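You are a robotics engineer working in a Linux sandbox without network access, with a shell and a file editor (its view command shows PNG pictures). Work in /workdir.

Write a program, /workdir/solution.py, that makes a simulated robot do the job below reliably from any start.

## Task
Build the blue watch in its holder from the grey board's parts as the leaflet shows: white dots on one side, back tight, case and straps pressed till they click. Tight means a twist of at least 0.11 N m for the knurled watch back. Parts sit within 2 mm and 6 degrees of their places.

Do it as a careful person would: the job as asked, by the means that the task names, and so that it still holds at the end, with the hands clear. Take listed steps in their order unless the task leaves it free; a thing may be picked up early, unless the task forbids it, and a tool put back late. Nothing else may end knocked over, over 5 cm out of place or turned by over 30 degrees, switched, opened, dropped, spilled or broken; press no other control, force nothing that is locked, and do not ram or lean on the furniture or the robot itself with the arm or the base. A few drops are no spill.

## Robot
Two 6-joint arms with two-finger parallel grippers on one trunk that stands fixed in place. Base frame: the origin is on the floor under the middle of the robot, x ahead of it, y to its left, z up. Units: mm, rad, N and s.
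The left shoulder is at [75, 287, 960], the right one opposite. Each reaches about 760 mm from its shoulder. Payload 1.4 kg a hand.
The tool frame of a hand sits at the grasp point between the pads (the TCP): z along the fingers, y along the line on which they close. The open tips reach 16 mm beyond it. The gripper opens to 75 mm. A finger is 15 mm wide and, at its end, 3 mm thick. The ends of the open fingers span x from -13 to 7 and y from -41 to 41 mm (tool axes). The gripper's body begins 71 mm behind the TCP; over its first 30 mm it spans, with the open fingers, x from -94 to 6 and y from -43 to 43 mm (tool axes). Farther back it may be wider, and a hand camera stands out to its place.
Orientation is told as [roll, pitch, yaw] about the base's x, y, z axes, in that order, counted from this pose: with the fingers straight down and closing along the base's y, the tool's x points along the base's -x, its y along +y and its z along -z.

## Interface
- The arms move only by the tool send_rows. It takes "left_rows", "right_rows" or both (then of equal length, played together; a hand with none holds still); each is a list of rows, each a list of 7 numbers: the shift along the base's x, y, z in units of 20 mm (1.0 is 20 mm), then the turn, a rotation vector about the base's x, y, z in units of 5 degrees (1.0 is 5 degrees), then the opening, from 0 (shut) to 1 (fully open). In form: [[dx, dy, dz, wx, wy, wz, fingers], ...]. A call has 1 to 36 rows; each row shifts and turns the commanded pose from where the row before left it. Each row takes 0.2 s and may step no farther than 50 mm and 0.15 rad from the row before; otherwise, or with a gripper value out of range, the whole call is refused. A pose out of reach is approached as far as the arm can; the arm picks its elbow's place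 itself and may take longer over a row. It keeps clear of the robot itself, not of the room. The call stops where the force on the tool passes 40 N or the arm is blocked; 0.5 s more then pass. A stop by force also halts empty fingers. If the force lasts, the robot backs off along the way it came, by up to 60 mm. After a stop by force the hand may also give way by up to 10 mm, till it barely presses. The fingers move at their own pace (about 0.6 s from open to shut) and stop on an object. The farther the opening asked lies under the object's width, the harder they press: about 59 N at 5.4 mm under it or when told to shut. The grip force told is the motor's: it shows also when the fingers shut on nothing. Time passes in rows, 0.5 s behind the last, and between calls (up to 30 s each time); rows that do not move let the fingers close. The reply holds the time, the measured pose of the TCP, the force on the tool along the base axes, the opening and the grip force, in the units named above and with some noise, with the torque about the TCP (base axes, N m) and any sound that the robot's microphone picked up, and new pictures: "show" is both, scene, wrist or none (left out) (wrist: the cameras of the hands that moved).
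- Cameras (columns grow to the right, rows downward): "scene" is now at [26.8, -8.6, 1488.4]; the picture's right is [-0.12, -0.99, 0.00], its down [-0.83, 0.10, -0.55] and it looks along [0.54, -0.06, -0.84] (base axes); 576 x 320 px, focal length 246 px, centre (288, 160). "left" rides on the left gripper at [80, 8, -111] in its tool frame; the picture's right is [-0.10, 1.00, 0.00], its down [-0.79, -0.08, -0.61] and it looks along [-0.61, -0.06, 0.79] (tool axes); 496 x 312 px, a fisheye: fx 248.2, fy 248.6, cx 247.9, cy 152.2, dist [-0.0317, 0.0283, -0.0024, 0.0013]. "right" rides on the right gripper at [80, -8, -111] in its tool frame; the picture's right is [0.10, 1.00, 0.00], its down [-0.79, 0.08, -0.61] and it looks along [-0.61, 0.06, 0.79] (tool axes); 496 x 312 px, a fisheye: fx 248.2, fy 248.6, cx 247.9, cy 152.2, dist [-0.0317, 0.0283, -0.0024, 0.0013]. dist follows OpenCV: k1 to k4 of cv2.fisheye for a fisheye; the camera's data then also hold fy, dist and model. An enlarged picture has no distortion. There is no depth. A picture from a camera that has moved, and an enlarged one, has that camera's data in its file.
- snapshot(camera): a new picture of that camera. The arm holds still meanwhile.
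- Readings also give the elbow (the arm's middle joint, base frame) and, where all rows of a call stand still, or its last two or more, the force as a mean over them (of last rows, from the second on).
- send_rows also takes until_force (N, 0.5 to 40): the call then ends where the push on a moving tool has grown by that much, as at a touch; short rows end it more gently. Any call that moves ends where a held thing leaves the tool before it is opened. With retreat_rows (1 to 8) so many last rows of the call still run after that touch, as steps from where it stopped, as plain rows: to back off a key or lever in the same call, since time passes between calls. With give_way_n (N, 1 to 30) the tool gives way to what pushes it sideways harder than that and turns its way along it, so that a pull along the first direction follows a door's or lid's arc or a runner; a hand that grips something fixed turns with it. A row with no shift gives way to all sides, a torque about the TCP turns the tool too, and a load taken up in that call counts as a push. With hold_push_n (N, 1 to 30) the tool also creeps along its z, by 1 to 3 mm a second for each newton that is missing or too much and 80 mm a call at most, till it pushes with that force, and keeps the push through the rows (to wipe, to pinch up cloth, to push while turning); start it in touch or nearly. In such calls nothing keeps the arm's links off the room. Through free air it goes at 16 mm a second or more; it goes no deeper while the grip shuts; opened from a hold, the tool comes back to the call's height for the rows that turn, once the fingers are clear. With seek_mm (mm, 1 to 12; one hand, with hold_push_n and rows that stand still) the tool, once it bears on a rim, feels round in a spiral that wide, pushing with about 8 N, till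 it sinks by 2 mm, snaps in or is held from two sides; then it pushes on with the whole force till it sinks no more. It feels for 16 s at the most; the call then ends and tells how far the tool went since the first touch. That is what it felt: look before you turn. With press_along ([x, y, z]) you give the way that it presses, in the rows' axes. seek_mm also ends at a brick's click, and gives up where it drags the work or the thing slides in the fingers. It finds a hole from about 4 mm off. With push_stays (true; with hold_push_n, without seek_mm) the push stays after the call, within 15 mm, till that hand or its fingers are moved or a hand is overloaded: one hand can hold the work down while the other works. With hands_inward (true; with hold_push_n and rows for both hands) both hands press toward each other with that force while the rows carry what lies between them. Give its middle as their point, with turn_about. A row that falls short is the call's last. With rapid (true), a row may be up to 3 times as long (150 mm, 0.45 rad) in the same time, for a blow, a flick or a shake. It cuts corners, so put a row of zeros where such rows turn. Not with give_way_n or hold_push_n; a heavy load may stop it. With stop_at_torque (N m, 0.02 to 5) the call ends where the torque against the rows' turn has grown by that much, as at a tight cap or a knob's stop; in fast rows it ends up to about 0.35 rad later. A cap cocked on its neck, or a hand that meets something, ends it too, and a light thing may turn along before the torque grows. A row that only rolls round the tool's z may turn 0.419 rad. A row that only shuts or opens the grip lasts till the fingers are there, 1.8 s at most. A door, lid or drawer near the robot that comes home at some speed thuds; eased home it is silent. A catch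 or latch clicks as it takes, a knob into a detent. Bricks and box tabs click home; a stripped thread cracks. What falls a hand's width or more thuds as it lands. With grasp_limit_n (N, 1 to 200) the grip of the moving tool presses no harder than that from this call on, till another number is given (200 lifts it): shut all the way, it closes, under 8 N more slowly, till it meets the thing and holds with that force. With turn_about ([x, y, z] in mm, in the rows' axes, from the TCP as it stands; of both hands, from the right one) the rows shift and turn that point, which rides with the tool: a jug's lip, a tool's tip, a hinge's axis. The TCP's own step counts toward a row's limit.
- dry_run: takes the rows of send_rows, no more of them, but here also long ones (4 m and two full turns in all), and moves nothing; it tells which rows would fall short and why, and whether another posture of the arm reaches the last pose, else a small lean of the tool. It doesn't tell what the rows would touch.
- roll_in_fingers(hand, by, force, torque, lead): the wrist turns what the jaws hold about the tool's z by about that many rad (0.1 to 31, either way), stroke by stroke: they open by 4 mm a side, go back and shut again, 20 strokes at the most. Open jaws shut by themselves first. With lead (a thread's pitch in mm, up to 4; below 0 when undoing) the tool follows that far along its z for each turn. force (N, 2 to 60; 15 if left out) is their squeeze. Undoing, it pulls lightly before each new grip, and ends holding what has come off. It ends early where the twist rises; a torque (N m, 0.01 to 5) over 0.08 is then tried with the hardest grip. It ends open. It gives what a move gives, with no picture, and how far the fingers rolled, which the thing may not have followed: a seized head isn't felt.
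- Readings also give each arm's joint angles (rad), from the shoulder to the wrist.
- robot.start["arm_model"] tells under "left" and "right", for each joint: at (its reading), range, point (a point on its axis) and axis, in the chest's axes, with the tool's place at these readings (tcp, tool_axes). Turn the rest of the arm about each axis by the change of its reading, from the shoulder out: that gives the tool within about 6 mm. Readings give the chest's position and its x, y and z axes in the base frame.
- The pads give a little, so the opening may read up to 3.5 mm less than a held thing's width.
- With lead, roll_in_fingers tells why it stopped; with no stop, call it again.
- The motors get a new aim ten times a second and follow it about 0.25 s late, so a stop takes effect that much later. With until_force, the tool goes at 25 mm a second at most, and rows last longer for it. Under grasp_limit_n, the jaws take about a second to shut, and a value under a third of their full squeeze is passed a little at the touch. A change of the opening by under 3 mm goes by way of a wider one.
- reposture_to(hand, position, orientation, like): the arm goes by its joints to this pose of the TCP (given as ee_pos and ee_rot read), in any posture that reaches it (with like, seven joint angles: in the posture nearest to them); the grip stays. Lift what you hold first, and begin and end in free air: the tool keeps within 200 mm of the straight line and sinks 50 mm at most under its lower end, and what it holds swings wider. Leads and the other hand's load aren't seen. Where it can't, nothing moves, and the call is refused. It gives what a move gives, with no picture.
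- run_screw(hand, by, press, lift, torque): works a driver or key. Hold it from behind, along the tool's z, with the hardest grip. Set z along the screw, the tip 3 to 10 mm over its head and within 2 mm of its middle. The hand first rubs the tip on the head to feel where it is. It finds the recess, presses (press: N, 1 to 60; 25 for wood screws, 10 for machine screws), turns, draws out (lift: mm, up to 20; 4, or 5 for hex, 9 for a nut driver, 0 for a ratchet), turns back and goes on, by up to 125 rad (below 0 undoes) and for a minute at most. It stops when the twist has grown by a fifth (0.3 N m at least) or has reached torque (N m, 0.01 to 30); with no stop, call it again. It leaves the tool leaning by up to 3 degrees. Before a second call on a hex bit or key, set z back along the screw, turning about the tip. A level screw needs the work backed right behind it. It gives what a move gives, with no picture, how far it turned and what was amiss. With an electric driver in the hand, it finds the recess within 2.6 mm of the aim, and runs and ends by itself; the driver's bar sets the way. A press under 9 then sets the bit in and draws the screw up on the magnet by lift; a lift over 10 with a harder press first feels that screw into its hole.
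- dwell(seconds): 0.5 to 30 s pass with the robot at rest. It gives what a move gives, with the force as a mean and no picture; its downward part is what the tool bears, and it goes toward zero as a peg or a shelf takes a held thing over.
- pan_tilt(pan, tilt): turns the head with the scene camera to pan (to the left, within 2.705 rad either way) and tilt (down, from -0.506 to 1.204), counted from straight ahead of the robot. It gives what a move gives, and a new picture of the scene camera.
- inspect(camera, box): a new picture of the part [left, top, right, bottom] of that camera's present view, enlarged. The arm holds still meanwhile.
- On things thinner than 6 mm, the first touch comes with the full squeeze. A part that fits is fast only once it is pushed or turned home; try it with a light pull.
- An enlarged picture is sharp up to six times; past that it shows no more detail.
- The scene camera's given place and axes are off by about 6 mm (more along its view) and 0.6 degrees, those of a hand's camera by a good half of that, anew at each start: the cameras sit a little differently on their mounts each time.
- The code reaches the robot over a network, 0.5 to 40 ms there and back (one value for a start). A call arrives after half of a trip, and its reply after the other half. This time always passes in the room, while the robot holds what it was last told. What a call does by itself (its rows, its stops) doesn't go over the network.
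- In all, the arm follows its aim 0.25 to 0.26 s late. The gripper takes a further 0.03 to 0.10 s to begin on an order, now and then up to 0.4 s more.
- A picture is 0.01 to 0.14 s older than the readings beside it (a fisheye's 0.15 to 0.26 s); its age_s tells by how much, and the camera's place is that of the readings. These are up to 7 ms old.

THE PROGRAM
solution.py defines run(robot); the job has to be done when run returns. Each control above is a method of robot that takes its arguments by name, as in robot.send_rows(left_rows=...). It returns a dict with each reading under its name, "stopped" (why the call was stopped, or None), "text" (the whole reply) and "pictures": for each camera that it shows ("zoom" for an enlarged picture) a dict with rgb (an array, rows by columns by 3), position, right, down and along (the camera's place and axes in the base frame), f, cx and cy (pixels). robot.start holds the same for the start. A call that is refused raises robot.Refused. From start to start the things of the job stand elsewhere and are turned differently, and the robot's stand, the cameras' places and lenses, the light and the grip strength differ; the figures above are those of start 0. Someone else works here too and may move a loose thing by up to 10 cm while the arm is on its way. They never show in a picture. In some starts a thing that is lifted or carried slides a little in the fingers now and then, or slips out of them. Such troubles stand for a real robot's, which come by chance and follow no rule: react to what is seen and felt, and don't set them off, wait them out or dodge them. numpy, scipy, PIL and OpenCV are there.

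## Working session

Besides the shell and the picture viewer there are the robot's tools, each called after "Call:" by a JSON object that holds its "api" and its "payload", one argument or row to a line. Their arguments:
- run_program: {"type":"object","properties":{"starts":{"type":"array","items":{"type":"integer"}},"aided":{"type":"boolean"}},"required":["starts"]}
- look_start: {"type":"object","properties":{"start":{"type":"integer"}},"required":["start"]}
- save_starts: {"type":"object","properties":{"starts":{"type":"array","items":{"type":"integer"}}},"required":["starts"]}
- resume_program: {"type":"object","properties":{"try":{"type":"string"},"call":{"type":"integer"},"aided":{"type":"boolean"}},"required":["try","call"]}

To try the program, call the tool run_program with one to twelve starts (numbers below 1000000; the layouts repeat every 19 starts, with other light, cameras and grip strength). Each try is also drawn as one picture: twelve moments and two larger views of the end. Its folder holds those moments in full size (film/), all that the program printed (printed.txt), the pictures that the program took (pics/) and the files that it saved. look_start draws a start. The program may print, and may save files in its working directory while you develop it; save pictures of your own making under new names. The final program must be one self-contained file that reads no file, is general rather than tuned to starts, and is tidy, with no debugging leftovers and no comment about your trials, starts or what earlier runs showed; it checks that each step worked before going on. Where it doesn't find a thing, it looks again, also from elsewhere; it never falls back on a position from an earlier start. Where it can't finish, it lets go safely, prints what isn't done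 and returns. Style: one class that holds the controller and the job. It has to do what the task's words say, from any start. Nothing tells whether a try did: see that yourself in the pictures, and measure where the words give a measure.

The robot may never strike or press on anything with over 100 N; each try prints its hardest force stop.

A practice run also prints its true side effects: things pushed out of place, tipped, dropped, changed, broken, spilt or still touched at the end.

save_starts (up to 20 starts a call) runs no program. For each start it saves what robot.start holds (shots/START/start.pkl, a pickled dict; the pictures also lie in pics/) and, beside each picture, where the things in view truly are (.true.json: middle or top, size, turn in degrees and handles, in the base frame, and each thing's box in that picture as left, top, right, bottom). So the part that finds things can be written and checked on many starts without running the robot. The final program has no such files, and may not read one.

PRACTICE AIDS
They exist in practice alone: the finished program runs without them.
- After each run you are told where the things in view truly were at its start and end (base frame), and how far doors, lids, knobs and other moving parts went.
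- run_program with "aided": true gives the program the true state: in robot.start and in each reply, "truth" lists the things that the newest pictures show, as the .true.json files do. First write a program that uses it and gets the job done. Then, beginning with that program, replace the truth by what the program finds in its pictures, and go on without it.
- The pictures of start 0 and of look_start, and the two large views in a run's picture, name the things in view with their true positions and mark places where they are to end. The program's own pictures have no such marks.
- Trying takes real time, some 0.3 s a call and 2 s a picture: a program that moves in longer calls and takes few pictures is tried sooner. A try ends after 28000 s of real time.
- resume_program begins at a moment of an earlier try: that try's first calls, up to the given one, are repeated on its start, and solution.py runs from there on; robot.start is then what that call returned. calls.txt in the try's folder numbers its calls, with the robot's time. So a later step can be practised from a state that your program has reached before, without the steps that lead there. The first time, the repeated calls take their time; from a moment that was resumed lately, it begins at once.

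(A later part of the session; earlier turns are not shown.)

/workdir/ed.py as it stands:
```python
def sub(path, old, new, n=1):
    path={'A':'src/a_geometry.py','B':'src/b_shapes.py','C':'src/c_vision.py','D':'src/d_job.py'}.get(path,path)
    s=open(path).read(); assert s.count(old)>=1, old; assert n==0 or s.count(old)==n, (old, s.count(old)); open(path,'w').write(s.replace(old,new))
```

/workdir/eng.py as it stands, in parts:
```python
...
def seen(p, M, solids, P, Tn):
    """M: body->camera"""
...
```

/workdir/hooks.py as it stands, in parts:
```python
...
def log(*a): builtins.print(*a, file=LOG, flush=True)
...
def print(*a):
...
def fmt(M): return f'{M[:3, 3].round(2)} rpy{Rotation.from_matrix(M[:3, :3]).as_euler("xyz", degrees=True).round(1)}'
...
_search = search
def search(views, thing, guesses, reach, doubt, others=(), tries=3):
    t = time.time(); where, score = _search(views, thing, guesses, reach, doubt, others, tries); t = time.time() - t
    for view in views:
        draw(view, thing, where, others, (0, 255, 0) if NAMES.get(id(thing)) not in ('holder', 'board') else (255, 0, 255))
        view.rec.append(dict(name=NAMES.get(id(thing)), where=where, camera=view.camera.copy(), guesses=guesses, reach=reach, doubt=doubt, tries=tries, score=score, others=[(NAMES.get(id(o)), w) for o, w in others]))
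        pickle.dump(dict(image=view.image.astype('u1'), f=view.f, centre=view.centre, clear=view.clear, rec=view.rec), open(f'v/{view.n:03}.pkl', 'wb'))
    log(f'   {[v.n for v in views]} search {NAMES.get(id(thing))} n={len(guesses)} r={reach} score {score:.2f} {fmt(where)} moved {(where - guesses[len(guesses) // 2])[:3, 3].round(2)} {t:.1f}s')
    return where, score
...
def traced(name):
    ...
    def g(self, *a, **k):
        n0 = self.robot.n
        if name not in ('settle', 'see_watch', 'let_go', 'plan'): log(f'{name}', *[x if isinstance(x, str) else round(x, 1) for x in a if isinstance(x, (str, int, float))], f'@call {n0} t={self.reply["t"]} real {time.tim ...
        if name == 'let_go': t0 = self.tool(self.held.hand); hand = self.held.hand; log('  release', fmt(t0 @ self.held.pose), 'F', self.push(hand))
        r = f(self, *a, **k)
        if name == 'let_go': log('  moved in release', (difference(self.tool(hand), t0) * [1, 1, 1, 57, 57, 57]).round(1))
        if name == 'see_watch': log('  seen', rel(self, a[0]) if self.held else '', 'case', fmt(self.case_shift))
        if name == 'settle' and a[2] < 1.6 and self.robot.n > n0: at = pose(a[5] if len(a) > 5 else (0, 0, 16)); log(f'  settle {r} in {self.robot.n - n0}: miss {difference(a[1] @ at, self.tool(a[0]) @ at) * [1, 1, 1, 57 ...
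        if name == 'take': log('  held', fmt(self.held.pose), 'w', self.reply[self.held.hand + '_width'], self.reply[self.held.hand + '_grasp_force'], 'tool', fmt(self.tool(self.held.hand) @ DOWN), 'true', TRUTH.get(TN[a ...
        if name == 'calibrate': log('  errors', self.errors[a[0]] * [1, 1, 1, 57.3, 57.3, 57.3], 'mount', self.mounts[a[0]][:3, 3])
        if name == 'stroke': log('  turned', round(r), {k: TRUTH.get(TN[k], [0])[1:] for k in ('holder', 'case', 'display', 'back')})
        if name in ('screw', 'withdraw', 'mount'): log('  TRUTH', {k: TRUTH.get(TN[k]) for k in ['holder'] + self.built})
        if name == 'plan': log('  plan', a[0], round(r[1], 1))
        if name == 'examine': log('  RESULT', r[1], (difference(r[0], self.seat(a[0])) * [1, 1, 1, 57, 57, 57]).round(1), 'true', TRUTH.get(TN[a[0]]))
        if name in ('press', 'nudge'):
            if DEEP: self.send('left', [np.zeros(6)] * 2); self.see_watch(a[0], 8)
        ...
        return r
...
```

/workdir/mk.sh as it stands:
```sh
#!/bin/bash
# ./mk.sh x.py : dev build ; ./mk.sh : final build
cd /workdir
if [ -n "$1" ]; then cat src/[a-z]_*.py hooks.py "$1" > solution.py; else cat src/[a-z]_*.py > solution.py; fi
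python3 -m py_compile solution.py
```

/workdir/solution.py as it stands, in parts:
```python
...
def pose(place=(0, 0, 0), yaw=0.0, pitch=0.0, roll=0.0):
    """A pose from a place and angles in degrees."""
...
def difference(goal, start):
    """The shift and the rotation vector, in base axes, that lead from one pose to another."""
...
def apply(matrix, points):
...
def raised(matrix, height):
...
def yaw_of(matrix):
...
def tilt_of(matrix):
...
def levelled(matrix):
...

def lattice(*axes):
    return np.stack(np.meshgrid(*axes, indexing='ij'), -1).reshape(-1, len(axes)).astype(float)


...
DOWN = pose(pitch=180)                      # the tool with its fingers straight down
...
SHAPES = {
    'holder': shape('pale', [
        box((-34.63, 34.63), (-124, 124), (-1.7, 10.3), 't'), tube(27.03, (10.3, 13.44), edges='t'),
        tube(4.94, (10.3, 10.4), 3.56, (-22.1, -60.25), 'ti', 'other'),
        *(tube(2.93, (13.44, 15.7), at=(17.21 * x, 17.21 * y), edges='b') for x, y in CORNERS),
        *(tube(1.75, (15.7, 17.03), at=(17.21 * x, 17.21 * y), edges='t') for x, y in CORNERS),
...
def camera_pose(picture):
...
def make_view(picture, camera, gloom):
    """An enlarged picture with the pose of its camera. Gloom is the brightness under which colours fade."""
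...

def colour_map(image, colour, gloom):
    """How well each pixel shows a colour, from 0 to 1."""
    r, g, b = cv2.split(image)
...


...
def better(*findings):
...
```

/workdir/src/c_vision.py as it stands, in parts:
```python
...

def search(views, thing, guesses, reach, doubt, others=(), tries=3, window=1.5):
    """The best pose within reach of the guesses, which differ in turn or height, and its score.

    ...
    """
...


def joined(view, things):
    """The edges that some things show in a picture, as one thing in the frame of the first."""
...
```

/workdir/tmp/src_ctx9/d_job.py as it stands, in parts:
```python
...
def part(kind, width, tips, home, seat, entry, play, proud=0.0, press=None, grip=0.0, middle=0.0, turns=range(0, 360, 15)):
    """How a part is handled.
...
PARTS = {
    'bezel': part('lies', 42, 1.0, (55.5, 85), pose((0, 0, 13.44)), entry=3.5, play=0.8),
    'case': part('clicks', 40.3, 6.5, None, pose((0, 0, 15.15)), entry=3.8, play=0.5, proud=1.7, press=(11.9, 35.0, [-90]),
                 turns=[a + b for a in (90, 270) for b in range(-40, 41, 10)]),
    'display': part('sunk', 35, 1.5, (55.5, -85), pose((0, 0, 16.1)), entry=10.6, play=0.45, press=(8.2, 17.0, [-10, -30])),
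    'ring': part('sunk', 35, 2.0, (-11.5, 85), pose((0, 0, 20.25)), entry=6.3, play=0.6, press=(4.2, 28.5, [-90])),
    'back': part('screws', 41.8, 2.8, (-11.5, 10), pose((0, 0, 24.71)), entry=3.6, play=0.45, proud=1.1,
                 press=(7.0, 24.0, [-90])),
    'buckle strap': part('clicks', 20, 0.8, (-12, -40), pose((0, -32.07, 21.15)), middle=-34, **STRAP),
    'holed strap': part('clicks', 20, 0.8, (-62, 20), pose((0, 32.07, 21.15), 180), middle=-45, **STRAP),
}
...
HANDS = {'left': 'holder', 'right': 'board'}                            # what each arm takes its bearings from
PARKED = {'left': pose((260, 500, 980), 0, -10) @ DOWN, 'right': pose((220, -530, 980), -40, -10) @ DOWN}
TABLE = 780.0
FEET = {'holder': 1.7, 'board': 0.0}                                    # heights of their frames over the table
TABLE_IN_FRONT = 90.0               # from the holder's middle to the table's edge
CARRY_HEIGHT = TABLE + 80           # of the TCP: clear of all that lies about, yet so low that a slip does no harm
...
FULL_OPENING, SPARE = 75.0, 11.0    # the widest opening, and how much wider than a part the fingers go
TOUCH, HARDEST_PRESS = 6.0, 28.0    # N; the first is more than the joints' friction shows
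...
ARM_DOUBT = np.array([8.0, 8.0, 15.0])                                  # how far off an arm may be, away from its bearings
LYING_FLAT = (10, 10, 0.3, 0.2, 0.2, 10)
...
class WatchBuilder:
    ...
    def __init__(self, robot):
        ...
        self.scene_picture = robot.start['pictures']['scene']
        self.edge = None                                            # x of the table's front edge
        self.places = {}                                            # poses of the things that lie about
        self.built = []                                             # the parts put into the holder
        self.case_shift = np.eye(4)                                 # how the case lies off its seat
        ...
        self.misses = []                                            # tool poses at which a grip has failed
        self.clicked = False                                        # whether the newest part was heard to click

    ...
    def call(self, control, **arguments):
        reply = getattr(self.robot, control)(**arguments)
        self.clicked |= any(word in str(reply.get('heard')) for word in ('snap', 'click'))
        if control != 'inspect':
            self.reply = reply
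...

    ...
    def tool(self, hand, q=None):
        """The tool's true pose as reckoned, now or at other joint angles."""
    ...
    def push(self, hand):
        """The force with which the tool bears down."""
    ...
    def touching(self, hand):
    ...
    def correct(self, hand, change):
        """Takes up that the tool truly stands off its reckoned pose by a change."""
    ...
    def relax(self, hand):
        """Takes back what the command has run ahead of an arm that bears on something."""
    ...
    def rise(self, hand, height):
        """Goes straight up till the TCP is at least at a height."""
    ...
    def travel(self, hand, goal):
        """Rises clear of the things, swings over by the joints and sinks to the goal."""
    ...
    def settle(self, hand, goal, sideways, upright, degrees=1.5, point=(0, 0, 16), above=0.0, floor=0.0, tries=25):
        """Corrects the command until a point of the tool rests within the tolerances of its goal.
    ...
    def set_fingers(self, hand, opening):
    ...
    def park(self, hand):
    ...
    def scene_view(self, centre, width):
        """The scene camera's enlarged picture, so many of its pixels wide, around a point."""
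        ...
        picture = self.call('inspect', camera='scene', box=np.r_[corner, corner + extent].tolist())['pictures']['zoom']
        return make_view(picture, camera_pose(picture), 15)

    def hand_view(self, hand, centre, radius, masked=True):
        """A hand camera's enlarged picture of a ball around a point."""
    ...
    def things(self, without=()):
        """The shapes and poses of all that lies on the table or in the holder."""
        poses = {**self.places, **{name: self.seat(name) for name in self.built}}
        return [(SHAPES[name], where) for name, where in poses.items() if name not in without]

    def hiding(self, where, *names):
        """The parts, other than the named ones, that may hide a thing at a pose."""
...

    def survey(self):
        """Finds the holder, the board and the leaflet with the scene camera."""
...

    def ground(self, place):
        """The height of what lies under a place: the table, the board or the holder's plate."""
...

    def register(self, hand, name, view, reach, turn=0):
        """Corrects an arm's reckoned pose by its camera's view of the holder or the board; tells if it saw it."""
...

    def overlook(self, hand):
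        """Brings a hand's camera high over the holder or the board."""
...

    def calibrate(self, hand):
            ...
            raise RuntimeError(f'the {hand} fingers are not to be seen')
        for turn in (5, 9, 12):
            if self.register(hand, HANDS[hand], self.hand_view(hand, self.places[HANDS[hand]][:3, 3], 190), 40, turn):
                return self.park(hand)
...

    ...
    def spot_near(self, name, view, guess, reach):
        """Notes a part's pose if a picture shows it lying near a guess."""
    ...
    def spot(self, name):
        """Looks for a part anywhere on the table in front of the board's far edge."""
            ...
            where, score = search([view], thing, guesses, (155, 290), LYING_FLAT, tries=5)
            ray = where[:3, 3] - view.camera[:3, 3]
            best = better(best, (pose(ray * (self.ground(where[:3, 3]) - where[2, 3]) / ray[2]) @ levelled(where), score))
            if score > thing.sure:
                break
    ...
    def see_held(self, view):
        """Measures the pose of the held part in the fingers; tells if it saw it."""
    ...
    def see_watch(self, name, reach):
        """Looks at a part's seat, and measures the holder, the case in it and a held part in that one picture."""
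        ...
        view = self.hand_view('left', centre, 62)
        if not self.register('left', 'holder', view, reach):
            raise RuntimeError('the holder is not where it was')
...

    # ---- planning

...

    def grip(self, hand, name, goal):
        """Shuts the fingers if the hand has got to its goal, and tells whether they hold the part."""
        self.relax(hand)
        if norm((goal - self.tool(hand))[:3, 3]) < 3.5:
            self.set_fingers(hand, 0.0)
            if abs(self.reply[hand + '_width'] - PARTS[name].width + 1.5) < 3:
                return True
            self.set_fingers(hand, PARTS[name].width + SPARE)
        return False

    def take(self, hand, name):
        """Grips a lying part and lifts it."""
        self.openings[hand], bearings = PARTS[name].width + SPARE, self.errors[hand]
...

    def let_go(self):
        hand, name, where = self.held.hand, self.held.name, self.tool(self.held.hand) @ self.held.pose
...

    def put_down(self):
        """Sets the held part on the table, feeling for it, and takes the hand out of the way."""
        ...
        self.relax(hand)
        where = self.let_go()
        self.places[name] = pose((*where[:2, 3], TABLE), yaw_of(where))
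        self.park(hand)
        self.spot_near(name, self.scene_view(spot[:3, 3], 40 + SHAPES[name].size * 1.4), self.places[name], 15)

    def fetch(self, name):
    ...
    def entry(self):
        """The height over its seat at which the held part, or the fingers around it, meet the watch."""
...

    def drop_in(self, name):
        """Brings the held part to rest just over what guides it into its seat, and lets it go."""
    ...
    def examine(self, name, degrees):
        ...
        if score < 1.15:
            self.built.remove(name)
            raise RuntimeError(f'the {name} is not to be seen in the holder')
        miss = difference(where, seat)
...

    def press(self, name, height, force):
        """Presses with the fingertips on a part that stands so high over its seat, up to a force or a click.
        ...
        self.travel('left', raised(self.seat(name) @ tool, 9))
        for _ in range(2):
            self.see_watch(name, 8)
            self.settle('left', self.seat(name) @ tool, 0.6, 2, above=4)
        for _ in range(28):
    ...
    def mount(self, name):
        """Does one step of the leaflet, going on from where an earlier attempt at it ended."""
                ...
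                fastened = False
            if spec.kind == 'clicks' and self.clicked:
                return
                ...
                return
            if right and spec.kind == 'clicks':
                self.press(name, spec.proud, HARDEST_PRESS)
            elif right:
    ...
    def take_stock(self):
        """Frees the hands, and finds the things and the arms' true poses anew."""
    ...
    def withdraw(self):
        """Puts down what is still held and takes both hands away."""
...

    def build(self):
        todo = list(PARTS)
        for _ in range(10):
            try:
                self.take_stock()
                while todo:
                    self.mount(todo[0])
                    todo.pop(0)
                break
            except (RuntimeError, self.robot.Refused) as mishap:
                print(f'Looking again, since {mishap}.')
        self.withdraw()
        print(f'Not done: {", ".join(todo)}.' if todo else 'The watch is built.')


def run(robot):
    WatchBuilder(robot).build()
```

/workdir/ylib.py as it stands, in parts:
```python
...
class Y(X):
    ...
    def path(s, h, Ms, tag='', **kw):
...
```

```bash
cd /workdir && for p in bezel case display ring back 'buckle strap' 'holed strap'; do echo "== $p"; for d in runs/040_start*; do awk -v p="^examine $p" -v d=${d#runs/040_start} '/^(examine|drop_in|nudge|press|screw)/{ if ($1!="examine" && index($0,q)) s=s" "substr($1,1,2); f=($0~p)} BEGIN{q=substr(p,10)} f&&/RESULT/{ sub(/ +RESULT /,""); sub(/true.*\], /,"t:"); gsub(/ +/," "); gsub(/\[ /,"["); s=s" "substr($0,1,1) substr($0,index($0,"["))} END{if(s) print d":"s}' $d/dev.txt; done; done | cut -c1-330
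```

```text
== bezel
10: dr T[-0.4 -0.2 0.7 0.2 0. -0. ] t:15.0, 0)
11: dr T[-0.4 0.3 0.6 0.2 0.3 -0. ] t:147.0, 0)
12: dr T[-0.5 -0.1 0.7 0.2 -0. -0. ] t:-167.0, 0)
13: dr T[-0.3 0.5 0.6 0.1 0.3 -0. ] t:149.0, 0)
15: dr T[-0.8 -0.1 0.7 0.1 0. -0. ] t:59.0, 0)
16: dr T[-0.2 -0.4 0.6 0.2 0.1 -0. ] t:-180.0, 0)
17: dr T[0.2 0.9 0.7 0.1 0.1 -0. ] t:-123.0, 0)
18: dr T[0.4 0.5 0.6 0.1 0.3 -0. ] t:-150.0, 0)
3: dr T[0.4 -0.3 0.7 0.1 0.1 -0. ] t:148.0, 0)
6: dr T[-0.1 -0.1 0.7 0.1 0.1 -0. ] t:44.0, 0)
7: dr T[0.4 -0.3 0.7 0.2 0.1 -0. ] t:76.0, 0)
9: dr T[0. 0.7 0.7 0.1 0.1 -0. ] t:-76.0, 0)
== case
10: dr T[-0. 0. 1.2 0.3 -0.1 0. ] t:-90.0, 0) pr
11: dr T[0. 0. 1.1 0.3 0. -0. ] t:-89.0, 0) pr
12: dr
13: dr T[0. 0. 1.1 0.3 0. -0. ] t:-90.0, 0) pr
16: dr T[0. 0. 1.2 0.2 -0.2 0. ] t:-90.0, 0) pr
17: dr T[0. 0. 1.2 0.2 -0.1 0. ] t:-90.0, 0) pr
18: dr T[0. 0. 1.1 0.2 -0. 0. ] t:-90.0, 0) pr
3: dr T[0. 0. 1.1 0. -0.2 0. ] t:-91.0, 0) pr
6: dr T[0. -0. 1.2 0.1 -0.2 0. ] t:-90.0, 0) pr
7: dr T[0. 0. 1.3 0.2 -0.2 0. ] t:-90.0, 0) pr
9: dr T[0. 0. 1.2 0.1 -0.2 0. ] t:-90.0, 0) pr
== display
10: dr T[0.3 0.1 0.4 0.5 -0.2 -1.6] t:-91.0, 0)
11: dr F[-0. 0.6 0.4 0.4 -0.7 -2.4] t:-92.0, 0) nu pr T[-0.3 0.5 0.3 0.4 -0.5 -0.5] t:-90.0, 0)
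12: dr F[0.5 0.2 0.4 0.4 -0.1 2. ] t:-87.0, 0) nu pr T[0.4 0.3 0.4 0.3 -0.1 1.9] t:-87.0, 0)
13: dr T[-0. 0.4 0.4 0.2 -0.5 -0.4] t:-90.0, 0)
16: dr T[-0.2 0.2 0.3 0.2 -0.3 0.1] t:-89.0, 0)
17: dr T[0. 0.2 0.4 0.5 -0.2 0.9] t:-89.0, 0)
18: dr F[-0.1 0.4 0.4 0.4 -0.3 -1.8] t:-91.0, 0) nu pr T[-0. 0.3 0.3 0.3 -0.4 -1.3] t:-91.0, 0)
3: dr F[-0. 1.7 1.5 -5.8 2.9 0.2] t:-89.0, 5) nu pr F[0.1 0.3 1.4 -3.1 3.1 1.2] t:-88.0, 5) nu pr T[0.3 0.4 1.1 -1.9 2.2 1.7] t:-88.0, 5)
6: dr T[0.1 0.2 0.2 0.4 -0.4 0.4] t:-89.0, 0)
7: dr F[-0.2 -0.1 1.3 4.1 -2.8 2.1] t:-87.0, 5) nu pr F[-0.2 -0.1 1.3 4. -3.2 2.1] t:-87.0, 5) nu pr F[-0.2 -0. 1.3 3.9 -3.3 2.6] t:-87.0, 5) nu pr T[-0.5 0.1 0.2 0.4 -0.4 -2.4] t:-92.0, 0)
9: dr F[-2.3 -1.3 7.1 -12. 11. 1.9] t:-87.0, 26) nu pr T[0.2 0.4 0.3 0.3 -0.4 2. ] t:-88.0, 0)
== ring
10: dr T[-0.1 0.1 0. 0.1 -0.1 -0. ] t:134.0, 0)
11: dr T[-0.2 0.2 0.1 0.2 0.2 -0. ] t:-120.0, 0)
12: dr T[-0.2 -0.3 0.1 -0. -0.1 -0. ] t:135.0, 0)
13: dr T[0.1 0.6 0.1 0.4 0.1 -0. ] t:-135.0, 0)
16: dr T[0.1 0.1 0.2 0.2 0.1 -0. ] t:148.0, 0)
17: dr T[-0.3 -0.2 0.1 0. 0.1 -0. ] t:120.0, 0)
18: dr T[-0. 0.3 0.1 0.2 0.2 -0. ] t:103.0, 0)
3: dr F[-0.2 0.2 1.1 -3.9 2.6 0. ] t:58.0, 5) nu pr F[-0.2 0.1 1. -3.8 2.6 0. ] t:58.0, 5) nu pr F[0.1 -0.3 1. -3.3 2.4 -0. ] t:59.0, 5) nu pr T[-0.1 -0. 0.1 0.1 0.1 -0. ] t:63.0, 0)
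6: dr T[0.3 -0.1 0.2 0.4 0.1 -0. ] t:90.0, 0)
7: dr T[-0.1 -0.1 0.1 0.1 -0.1 -0. ] t:-135.0, 0)
9: dr T[0.2 -0.1 0. 0.1 -0. -0. ] t:79.0, 0)
== back
10: dr dr
11: dr T[0. 0. 1.1 -0.2 -0.2 -0. ] t:89.0, 0) T[0. 0.1 0. -0.2 -0.3 -0. ] t:-91.0, 0)
12: dr T[0. 0. 1.1 -0. -0.3 0. ] t:90.0, 0) T[0. -0. 0. -0.1 -0.3 0. ] t:-91.0, 0)
13: dr T[-0. 0.8 1.8 -0.2 -0.1 -0. ] t:92.0, 0) T[0.1 -0. -0. -0.2 -0.2 -0. ] t:-89.0, 0)
16: dr T[-0. 0.3 1.4 0.7 0. 0. ] t:-180.0, 0) T[0.1 -0.1 -0.1 -0.1 -0.3 0. ] t:0.0, 0)
17: dr T[0.1 -0.2 0.9 -0.2 -0.4 0. ] t:-135.0, 0) T[0.1 -0.1 -0.1 -0.1 -0.3 0. ] t:45.0, 0)
18: dr T[0.2 -0.2 0.9 -0.1 -0.4 0. ] t:-134.0, 0) T[0.1 -0.1 -0.1 -0.2 -0.3 0. ] t:46.0, 0)
3: dr T[0.1 0. 1.1 -0.1 -0.3 -0. ] t:166.0, 0) T[0.1 -0.1 -0.2 -0.2 -0.3 -0. ] t:-11.0, 0)
6: dr T[-0.4 0.2 1.5 -0.3 -0.1 -0. ] t:122.0, 0) T[-0.5 0.3 0.5 -0.4 -0.1 -0. ] t:-60.0, 0) T[0.1 -0. -0.1 -0.1 -0.3 0. ] t:-60.0, 0)
7: dr T[0.1 -0.1 1. -0. -0.2 0. ] t:-104.0, 0) T[0.1 -0. -0. -0.1 -0.3 0. ] t:76.0, 0)
9: dr T[0.1 0. 1.1 -0.1 -0.2 0. ] t:-58.0, 0) T[0.1 -0.1 -0.1 -0.2 -0.3 0. ] t:122.0, 0)
== buckle strap
11: dr T[0.1 0.6 1.8 0.6 -0.1 -1.9] t:-92.0, 0) pr
12: dr T[-0. 0.5 1.7 0.3 -0.5 0.6] t:-91.0, 0) pr
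13: dr T[-0.2 0.2 1.3 0.6 0.1 -1.9] t:-92.0, 0) pr
16: dr T[-0.2 0.7 1.7 0.8 -0. -0.5] t:-91.0, 0) pr
17: dr T[-0.3 0.1 1.4 0.6 -0.1 0.7] t:-90.0, 0) pr
18: dr T[-0.3 0.6 1. -0. -0.3 -1.7] t:-92.0, 0) pr
3: dr T[-0.4 -0.2 1.2 0.7 -0. 0.2] t:-90.0, 0) pr
6: dr T[0.1 0.7 1.4 0.5 -0.2 0.2] t:-91.0, 0) pr
7: dr T[-0.1 0.2 1.4 0.7 -0.1 -1.7] t:-92.0, 0) pr
9: dr T[-0.1 0.3 1.5 0.8 -0.1 -1. ] t:-91.0, 0) pr
== holed strap
11: dr F[-0.2 -1.8 2.6 -0.7 -0.3 0.4] t:-90.0, 3) dr T[-0.1 0.1 1.8 -0.3 0.1 1.1] t:-89.0, 1) pr
12: dr T[-0. -0.1 1.6 -1.4 -0.4 1.3] t:-89.0, 1) pr
13: dr T[-0.2 -0.1 1.8 -0.9 0.2 -0.2] t:-90.0, 1) pr
17: dr F[-1.7 -3.7 4.3 -3.4 -0.9 -0.7] t:-91.0, 3) dr F[-0.1 -2.4 4.4 -2.4 -1.1 0.8] t:-90.0, 3) dr F[-0.2 -0.4 3.4 -1.5 -0.6 -2. ] t:-91.0, 2) dr F[0.7 -2.1 4.4 -3. -1. -0.1] t:-90.0, 3) dr T[-0.4 -0.1 1.8 -0.4 -0.3 0.1] t:-89.0, 1) pr
18: dr T[0.7 1.1 1. -0.5 0.2 -1.2] t:-91.0, 1) pr
3: dr T[-0.1 0. 1.8 -0.5 -0.4 0.5] t:-90.0, 1) pr
6: dr T[0.1 -0.2 1.6 -0.7 -0.3 0.8] t:-90.0, 1) pr
7: dr T[-0.3 -0.1 1.8 -0.4 -0.1 -0.6] t:-90.0, 1) pr
9: dr F[-0.6 -0.5 2.9 -1. -0.3 -0.6] t:-91.0, 2) dr dr
```

```bash
cd /workdir && cat t26.py; python3 t26.py 'runs/040_start*' 2>&1 | cut -c1-260 | head -50; grep -h "heard" runs/0{38,39,40}_start*/dev.txt | grep -oE "'heard': '[^']*'" | sort | uniq -c
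```

```text
import re,glob,sys
for d in sorted(glob.glob(sys.argv[1])):
    out=[]; ctx=''
    for l in open(d+'/dev.txt'):
        if l.startswith('mount'): ctx=l.split()[1]
        if l.startswith('  TRUTH') and 'display' in l:
            T=eval(l[8:]); out.append(f"{ctx[:4]}:{T['holder'][2]+90:.0f}/{T['case'][2]+90:.0f}/{T['display'][2]+90:.0f}" + (f" z{T['back'][1][2]:.0f}" if 'back' in T and ctx=='back' else ''))
        if l.startswith('  turned'):
            T=eval(l[l.index('{'):]); out.append(f"[{l.split()[1]}:{T['case'][1]+90:.0f}/{T['display'][1]+90:.0f} b{T['back'][1]:.0f}]")
    print(d[5:],' '.join(out))
040_start10 disp:0/0/-1 ring:0/0/-1
040_start11 disp:0/0/0 ring:0/0/0 [190:-1/0 b-100] [190:-1/1 b71] [163:0/1 b-92] [1:0/0 b-92] [1:0/1 b-91] back:0/0/1 z810 back:0/0/1 z810 buck:0/0/1 hole:0/0/1 hole:0/0/1
040_start12 disp:0/0/3 ring:0/0/3 [190:-1/2 b-99] [190:-1/2 b72] [155:0/2 b-83] [8:-1/1 b-91] [2:0/1 b-91] back:0/0/1 z810 back:0/0/1 z810 buck:0/-1/1 hole:0/-1/1 hole:0/-1/1
040_start13 disp:0/-1/0 ring:0/-1/0 [190:-1/-1 b-98] [32:-1/-2 b-130] [190:-1/-3 b42] [127:0/-3 b-86] [4:-1/-3 b-89] [1:-1/-1 b-89] back:0/-1/-1 z810 back:0/-1/-1 z810 buck:0/-1/-2 hole:0/0/0 hole:0/0/0
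040_start15 
040_start16 disp:0/0/1 ring:0/0/1 [190:-1/-1 b-9] [13:-1/-1 b-21] [190:-1/-1 b151] [143:0/0 b8] [8:0/-1 b0] [2:-1/-1 b0] back:0/-1/-1 z810 back:0/-1/-1 z810 buck:0/-1/-1
040_start17 disp:0/-1/1 ring:0/0/1 [190:-1/0 b37] [190:-1/-1 b-152] [151:1/0 b57] [9:0/0 b47] [2:0/0 b45] back:0/0/0 z810 back:0/0/0 z810 buck:0/0/0 hole:0/1/1 hole:0/1/1
040_start18 disp:0/0/-1 ring:0/0/-1 [190:-1/-2 b38] [190:-1/-2 b-151] [163:-1/-2 b46] [0:0/-2 b46] [2:-1/-3 b46] back:0/-1/-3 z810 back:0/-1/-3 z810 buck:0/-1/-3 hole:0/-1/-3 hole:0/-1/-3
040_start3 disp:0/0/2 ring:0/1/3 [190:-1/1 b-23] [190:0/2 b149] [52:1/3 b96] [37:1/2 b59] [8:0/2 b50] [48:0/2 b1] [6:1/3 b-6] [5:1/2 b-11] back:0/1/2 z810 back:0/1/2 z810 buck:0/-1/1 hole:0/0/2 hole:0/0/2
040_start6 disp:0/0/1 ring:0/0/2 [190:-1/-1 b-68] [20:1/0 b-88] [190:-1/-1 b82] [19:1/0 b64] [123:-1/-1 b-60] [2:-1/-2 b-60] [1:-1/-4 b-60] back:0/-1/-4 z810 [1:-1/-5 b-60] [0:-1/-5 b-60] back:0/-1/-5 z810 back:0/-1/-5 z810 buck:0/-1/-5 hole:0/-1/-5 hole:0/-1/
040_start7 disp:0/0/-2 ring:0/0/-2 [190:-1/-3 b66] [190:-1/-1 b-123] [42:0/0 b-166] [31:0/0 b162] [87:0/0 b76] [1:0/0 b76] [2:1/0 b76] back:0/1/0 z810 back:0/1/0 z810 buck:0/0/0 hole:0/1/0 hole:0/1/0
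040_start9 disp:0/0/2 ring:0/0/2 [190:-1/2 b114] [190:-1/2 b-75] [153:1/4 b132] [10:-1/3 b121] [1:0/3 b122] back:0/0/3 z810 back:0/0/3 z810 buck:0/0/3
     49 'heard': 'snap'
```

```bash
cd /workdir && cp -r src tmp/src_ctx10 && cat > /tmp/e1.py <<'E'
import sys; sys.path.insert(0,'/workdir')
from ed import sub
sub('A', '''def lattice(*axes):''', '''def flattened(matrix):
    return pose((*matrix[:2, 3], 0), yaw_of(matrix))


def lattice(*axes):''')
sub('D', "pose((0, 0, 24.71)), entry=3.6,", "pose((0, 0, 24.71)), entry=6.0,")
sub('D', "pose((0, -32.07, 21.15)), middle", "pose((0, -32.3, 21.15)), middle")
sub('D', "pose((0, 32.07, 21.15), 180)", "pose((0, 32.3, 21.15), 180)")
sub('D', '''        self.edge = None                                            # x of the table's front edge
''', '''        self.scene_error = 0.0                                      # how far the scene camera sits off along its view
        self.gazes = list(GAZES)                                    # the likeliest first
        self.edge = None                                            # x of the table's front edge
''')
sub('D', "self.built = []                                             # the parts put into the holder",
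         "self.built = {}                                             # the parts put into the holder, and how each lies off its seat")
sub('D', "self.clicked = False                                        # whether the newest part was heard to click",
         "self.todo = list(PARTS)\n        self.clicked = False                                        # whether the first of these was heard to click home")
sub('D', '''TABLE = 780.0
''', '''GAZES = ((0, 1.05, 330), (-0.4, 1.0, 420), (0.4, 1.0, 420), (0, 0.95, 420))   # pan, tilt and the pixels looked at
TABLE = 780.0
''')
sub('D', '''        self.clicked |= any(word in str(reply.get('heard')) for word in ('snap', 'click'))
''', '''        if self.todo and PARTS[self.todo[0]].kind == 'clicks' and any(word in str(reply.get('heard')) for word in ('snap', 'click')):
            self.clicked = True
            self.built.setdefault(self.todo[0], np.eye(4))
            self.places.pop(self.todo[0], None)
''')
sub('D', "return make_view(picture, camera_pose(picture), 15)", "return make_view(picture, camera_pose(picture) @ pose((0, 0, self.scene_error)), 15)")
sub('D', "**{name: self.seat(name) for name in self.built}}", "**{name: self.seat(name) @ shift for name, shift in self.built.items()}}")
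s=open('/workdir/src/d_job.py').read()
a=s.index("    def survey(self):"); b=s.index("    def ground(self")
s=s[:a]+'''    def find_plate(self, name, view, centre):
        """The pose and the score of the holder or the board, at the height that its size in the picture tells."""
        guesses = [pose(centre + (0, 0, FEET[name]), yaw) for yaw in range(0, 360, 6)]
        rough = levelled(search([view], SHAPES[name], guesses, (200, 400), LYING_FLAT, tries=4)[0])
        close, findings = self.scene_view(rough[:3, 3], SHAPES[name].high[0] + 80), []
        for flip in (0, 180):
            guesses = [at_height(close, rough, rough[2, 3] + z) @ pose(yaw=flip + yaw) for z in spread(18, 9) for yaw in spread(9, 1.5)]
            findings.append(search([close], SHAPES[name], guesses, 15, (10, 10, 20, 1, 1, 10), tries=2))
        return better(*findings)

    def survey(self):
        """Finds the holder, the board and the leaflet with the scene camera, and how far off that camera sits."""
        for hand in HANDS:
            self.park(hand)
        for _ in GAZES:
            pan, tilt, width = self.gazes[0]
            self.scene_picture = self.call('pan_tilt', pan=pan, tilt=tilt)['pictures']['scene']
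            centre = apply(pose(yaw=np.degrees(pan)), np.array([[520, 0, TABLE]]))[0]
            view = self.scene_view(centre, width)
            found = {name: self.find_plate(name, view, centre) for name in FEET}
            if min(score for _, score in found.values()) > 1.5:
                break
            self.gazes.append(self.gazes.pop(0))
        else:
            raise RuntimeError('the holder and the board are not to be seen')
        error = np.mean([TABLE + FEET[name] - where[2, 3] for name, (where, _) in found.items()]) / view.camera[2, 2]
        shift = pose(error * view.camera[:3, 2])
        self.scene_error, view.camera = self.scene_error + error, shift @ view.camera
        for name, (where, _) in found.items():
            self.places[name] = at_height(view, shift @ where, TABLE + FEET[name])
        holder = self.places['holder'][:3, 3]
        guesses = [pose(holder + (90, 90, 0), yaw, -54) for yaw in spread(24, 4)]
        self.places['leaflet'] = search([view], SHAPES['leaflet'], guesses, (100, 200), (10, 10, 0.3, 2, 2, 10))[0]
        self.edge = self.edge or holder[0] - TABLE_IN_FRONT

'''+s[b:]
a=s.index("    def register(self"); b=s.index("    def overlook(self")
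s=s[:a]+'''    def align(self, hand, view, known, where):
        """Corrects an arm's reckoned pose, and a view of its camera, by where a known thing was seen."""
        self.correct(hand, known @ inv(where))
        view.camera = known @ inv(where) @ view.camera

    def register(self, hand, view, reach, turn=0):
        """Takes an arm's bearings from its camera's view of the holder or the board; tells if it saw it."""
        thing, known, leans = SHAPES[HANDS[hand]], self.places[HANDS[hand]], spread(0.8 * turn, 4)
        guesses = [known @ pose((0, 0, z), yaw, pitch, roll)
                   for z in spread(reach / 4, 5 + turn) for yaw in spread(turn, 2.5) for pitch in leans for roll in leans]
        where, score = search([view], thing, guesses, reach, (reach,) * 3 + (turn + 1,) * 3, self.hiding(known), 2 + int(turn / 2))
        if score > 1.3:
            self.align(hand, view, known, where)
        return score > 1.3

    def register_past_strap(self, name, view, reach):
        """As register, where a strap and the fingers hide much of the holder: the watch in it then counts too."""
        known, strap = self.places['holder'], [(SHAPES[name], self.tool('left') @ self.held.pose if self.held else self.seat(name))]
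        watch = joined(view, [(SHAPES['holder'], known), *self.things((*self.places, 'display', 'ring', name))])
        if reach > 5:
            where, score = search([view], watch, [raised(known, z) for z in spread(3, 1)], reach, (2, 2, 1, 0.5, 0.5, 0.5), strap, 4, 0.6)
        else:
            where, score = search([view], watch, [known], reach, (2, 2, 0.15, 0.2, 0.2, 0.5), strap, 1, 0.6)
        if score > 0.5:
            self.align('left', view, known, where)
        return score > 0.5

'''+s[b:]
s=s.replace('''        for turn in (5, 9, 12):
            if self.register(hand, HANDS[hand], self.hand_view(''','''        for turn in (5, 9):
            if self.register(hand, self.hand_view(''')
s=s.replace('''            ray = where[:3, 3] - view.camera[:3, 3]
            best = better(best, (pose(ray * (self.ground(where[:3, 3]) - where[2, 3]) / ray[2]) @ levelled(where), score))
''','''            best = better(best, (at_height(view, where, self.ground(where[:3, 3])), score))
''')
a=s.index("        if not self.register('left', 'holder', view, reach):"); b=s.index("    # ---- planning")
s=s[:a]+'''        crowded = 'strap' in name and self.reply['left_width'] < 25
        if not (crowded and self.register_past_strap(name, view, reach) or self.register('left', view, reach)):
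            raise RuntimeError('the holder is not where it was')
        if self.held and not self.see_held(view):
            raise RuntimeError(f'the {name} does not sit in the fingers as it should')
        if 'case' in self.built and name != 'case' and not crowded:
            self.see_case(view, closed='strap' in name)
        return view

    def see_case(self, view, closed):
        """Measures how the case lies in the holder, where it has some play."""
        seat = self.places['holder'] @ PARTS['case'].seat
        thing, left_out = (SHAPES['closed case'], ('case', 'back')) if closed else (SHAPES['case'], ('case',))
        where, score = search([view], thing, [seat], 3 if closed else 2, (1, 1, 0.2, 0.15, 0.15, 1), self.hiding(seat, *left_out), 1)
        if score < 0.7 and self.reply['left_width'] > 45:
            raise RuntimeError('the case has left its seat')
        self.case_shift = flattened(inv(self.places['holder']) @ where)

'''+s[b:]
a=s.index("    def grip(self"); b=s.index("    def take(self")
s=s[:a]+'''    def grip(self, hand, name, goal):
        """Shuts the fingers if the hand has got near enough to its goal, and tells whether they hold a loose part."""
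        miss = (goal - self.tool(hand))[:3, 3]
        self.relax(hand)
        if norm(miss[:2]) < 5 and abs(miss[2]) < 5:
            self.set_fingers(hand, 0.0)
            if abs(self.reply[hand + '_width'] - PARTS[name].width + 1.5) < 3 and not self.clicked:
                return True
            self.let_go(hand, name)
        return False

'''+s[b:]
a=s.index("    def let_go(self"); b=s.index("    def put_down(self")
s=s[:a]+'''    def let_go(self, hand, name):
        self.held = None
        self.set_fingers(hand, PARTS[name].width + SPARE - 2)

'''+s[b:]
s=s.replace('''        where = self.let_go()
        self.places[name] = pose((*where[:2, 3], TABLE), yaw_of(where))
        self.park(hand)
        self.spot_near(name, self.scene_view(spot[:3, 3], 40 + SHAPES[name].size * 1.4), self.places[name], 15)
''','''        where = self.tool(hand) @ self.held.pose
        self.let_go(hand, name)
        self.places[name] = raised(flattened(where), TABLE)
        self.park(hand)
        self.spot_near(name, self.scene_view(spot[:3, 3], 40 + SHAPES[name].size * 1.4), self.places[name], 15)
        self.correct(hand, pose(np.clip((self.places[name] - where)[:3, 3], -ARM_DOUBT, ARM_DOUBT)))
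''')
a=s.index("    def drop_in(self"); b=s.index("    def press(self")
s=s[:a]+'''    def aim(self, name):
        """Brings the held part to rest just over what guides it into its seat."""
        spec, gap = PARTS[name], 2.3
        degrees = np.array([2.3, 2.3, 1.8 if SHAPES[name].turns else 10])
        catching = self.seat(name)[2, 3] + spec.entry - 1 if spec.kind == 'screws' else 0.0    # a thread takes hold down there
        self.see_watch(name, 15)
        for count in range(12):
            play, height = spec.play + 0.06 * count, self.entry() + gap
            limits = (0.8 * play, 1.3, degrees) if count else (1.2, 1.5, 0.8)
            goal = raised(self.seat(name), height if count else height + 1) @ inv(self.held.pose)
            if not self.settle('left', goal, *limits, self.held.pose[:3, 3], floor=catching, tries=12):
                gap = min(gap + 0.4, 3.5)
            self.see_watch(name, 5 if count else 6)
            where = self.tool('left') @ self.held.pose
            miss = difference(where, self.seat(name))
            aimed = norm(miss[:2]) < play and miss[2] < height + 2.2 and norm(np.degrees(miss[3:]) / degrees) < 1.1
            if aimed or self.clicked or where[2, 3] < catching and norm(miss[:2]) < 2.5:
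                return
            if self.touching('left'):
                self.rise('left', self.tool('left')[2, 3] + 10)
        raise RuntimeError(f'the {name} does not come to rest over its seat')

    def drop_in(self, name):
        """Lets the held part go over its seat, even after a mishap there: it may have caught on the watch."""
        held = self.held
        self.travel('left', raised(self.seat(name), PARTS[name].entry + 14) @ inv(held.pose))
        try:
            self.aim(name)
        except RuntimeError:
            miss = difference(self.tool('left') @ held.pose, self.seat(name))
            if not self.clicked and (norm(miss[:2]) > 4 or miss[2] > PARTS[name].entry + 6):
                raise
        self.relax('left')
        self.let_go('left', name)
        self.built[name] = np.eye(4)

    def examine(self, name):
        """Looks from two sides at a part that was put in, and tells its pose."""
        thing, spec, views = SHAPES[name], PARTS[name], []
        self.rise('left', CARRY_HEIGHT)
        self.openings['left'] = 65.0
        for yaw, back in ((-20, 35), (-90, 0)):
            over = self.places['holder'] @ pose(spec.seat[:3, 3] * (1, 0.5, 0) + (0, 0, 62), yaw)
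            self.travel('left', over @ pose((-back, 0, 0), pitch=-5) @ DOWN)
            views.append(self.see_watch(name, 12))
        seat = self.seat(name)
        others, yaws = self.hiding(seat, name), spread(20, 10) if thing.turns and spec.kind == 'sunk' else [0]
        guesses = [seat @ pose((0, 0, z), yaw) for z in {0.0, spec.proud} for yaw in yaws]
        seated, score = search(views, thing, guesses, 1.5, (1, 1, 1, 1, 1, 2), others, 1)
        if self.clicked:
            return seated
        guesses = [seat @ pose((0, 0, z), yaw, pitch, roll)
                   for z in (2, 5, 8) for yaw in yaws for pitch in spread(8, 8) for roll in spread(8, 8)]
        where, score = better((seated, score + 0.03), search(views, thing, guesses, 8, (2, 2, 2, 4, 4, 4), others))
        if score < 1.15:
            del self.built[name]
            raise RuntimeError(f'the {name} is not to be seen in the holder')
        return where

    def in_seat(self, name, where, fastened, count):
        """Whether a part lies in its seat, ready to be fastened if it needs that. Less is asked with each attempt."""
        spec, miss = PARTS[name], difference(where, self.seat(name))
        if spec.kind == 'sunk':
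            limits = np.array([1.9, 0.75, 1.7, 1.8]) + count * np.array([0, 0.02, 0.05, 0.3])
        else:
            limits = (1.9, spec.proud + (2.2 if spec.kind == 'clicks' and not fastened else 1.2), 3.4, 5)
        return all(np.array([norm(miss[:2]), miss[2], tilt_of(where), abs(np.degrees(miss[5]))]) < limits)

'''+s[b:]
a=s.index("            if spec.kind == 'clicks' and self.clicked:"); b=s.index("            if right and spec.kind == 'clicks':")
s=s[:a]+'''            where = self.examine(name)
            right, miss = self.clicked or self.in_seat(name, where, fastened, count), difference(where, self.seat(name))
            if right and name == 'case':
                self.case_shift = flattened(inv(self.places['holder']) @ where)
            if right and 'strap' in name:
                self.built[name] = flattened(inv(self.seat(name)) @ where)
            if self.clicked or right and (not spec.proud or fastened and miss[2] < 0.2 + 0.07 * count):
                return
'''+s[b:]
s=s.replace("self.press(name, spec.proud, HARDEST_PRESS)","self.press(name, max(miss[2], spec.proud), HARDEST_PRESS)")
s=s.replace('''                self.built.remove(name)
                self.places[name] = where''','''                del self.built[name]
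                self.places[name] = where''')
s=s.replace('''        for _ in range(2):
            self.see_watch(name, 8)
''','''        for reach in (12, 5):
            self.see_watch(name, reach)
''')
a=s.index("    def build(self"); b=s.index("def run(robot)")
s=s[:a]+'''    def build(self):
        for _ in range(10):
            try:
                self.take_stock()
                while self.todo:
                    self.mount(self.todo[0])
                    self.todo, self.clicked = self.todo[1:], False
                break
            except (RuntimeError, self.robot.Refused) as mishap:
                print(f'Looking again, since {mishap}.')
        self.withdraw()
        print(f'Not done: {", ".join(self.todo)}.' if self.todo else 'The watch is built.')


'''+s[b:]
open('/workdir/src/d_job.py','w').write(s)
sub('C','''def colour_map(image''','''def at_height(view, where, height):
    """The level pose at a height that a camera sees in the same place as a given one."""
    ray = where[:3, 3] - view.camera[:3, 3]
    return pose(ray * (height - where[2, 3]) / ray[2]) @ levelled(where)


def colour_map(image''')
# hooks
sub('hooks.py','''def search(views, thing, guesses, reach, doubt, others=(), tries=3):
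    t = time.time(); where, score = _search(views, thing, guesses, reach, doubt, others, tries)''','''def search(views, thing, guesses, reach, doubt, others=(), tries=3, window=1.5):
    t = time.time(); where, score = _search(views, thing, guesses, reach, doubt, others, tries, window)''')
sub('hooks.py',"['holder'] + self.built}","['holder', *self.built]}")
sub('hooks.py',"if name == 'let_go': t0 = self.tool(self.held.hand); hand = self.held.hand; log('  release', fmt(t0 @ self.held.pose), 'F', self.push(hand))",
 "if name == 'let_go': hand = a[0]; t0 = self.tool(hand); log('  release', self.held and fmt(t0 @ self.held.pose), 'F', self.push(hand))")
sub('hooks.py',"log('  RESULT', r[1], (difference(r[0], self.seat(a[0]))","log('  RESULT', self.in_seat(a[0], r, False, 0), (difference(r, self.seat(a[0]))")
sub('hooks.py',"        if name == 'plan': log(","        if name == 'survey': log('  scene error', round(self.scene_error, 1), fmt(self.places['holder']), fmt(self.places['board']))\n        if name == 'put_down': log('  bearings', self.errors['right'][:3])\n        if name == 'plan': log(")
E
python3 /tmp/e1.py && ./mk.sh x0.py && python3 -m pyflakes solution.py 2>/dev/null | head; grep -n "note_case\|built.remove\|built.append\|let_go()" solution.py
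```

```text
(no output)
```

```bash
cd /workdir && cat > /tmp/e2.py <<'E'
import sys; sys.path.insert(0,'/workdir')
from ed import sub
sub('D',"self.see_watch(name, 5 if count else 6)","self.see_watch(name, 5)")
sub('D',"-32.3, 21.15","-32.5, 21.15"); sub('D'," 32.3, 21.15"," 32.5, 21.15")
sub('D',"            self.places.pop(self.todo[0], None)\n","")
E
python3 /tmp/e2.py && ./mk.sh x0.py
cat > t40.py <<'E'
# offline smoke test of survey with saved pictures is not possible; check names only
import ast,sys,builtins
src=open('solution.py').read(); t=ast.parse(src)
cls=[n for n in t.body if isinstance(n,ast.ClassDef) and n.name=='WatchBuilder'][0]
meth={n.name:n for n in cls.body if isinstance(n,ast.FunctionDef)}
attrs=set(meth)|{n.attr for n in ast.walk(cls) if isinstance(n,ast.Attribute) and isinstance(n.value,ast.Name) and n.value.id=='self' and isinstance(n.ctx,ast.Store)}
used=set()
for n in ast.walk(cls):
    if isinstance(n,ast.Attribute) and isinstance(n.value,ast.Name) and n.value.id=='self':
        used.add(n.attr)
        if n.attr not in attrs: print('unknown',n.attr,n.lineno)
    if isinstance(n,ast.Call) and isinstance(n.func,ast.Attribute) and isinstance(n.func.value,ast.Name) and n.func.value.id=='self' and n.func.attr in meth:
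        a=meth[n.func.attr].args; mx=len(a.args)-1; mn=mx-len(a.defaults); k=len(n.args)+len(n.keywords)
        if not any(isinstance(x,ast.Starred) for x in n.args) and (k<mn or len(n.args)>mx and not a.vararg): print('args',n.func.attr,n.lineno)
print('unused',set(meth)-used)
g={}; exec(src.split('# ============ dev hooks')[0],g)
import symtable
def walk(s):
    for y in s.get_symbols():
        if y.is_global() and y.get_name() not in g and not hasattr(builtins,y.get_name()): print('undefined',y.get_name(),s.get_name())
    for c in s.get_children(): walk(c)
walk(symtable.symtable(src.split('# ============ dev hooks')[0],'s','exec'))
E
python3 t40.py
```

```text
unused {'__init__', 'build'}
undefined x top
undefined y top
undefined back top
undefined thickness top
undefined z top
undefined a top
undefined b top
```

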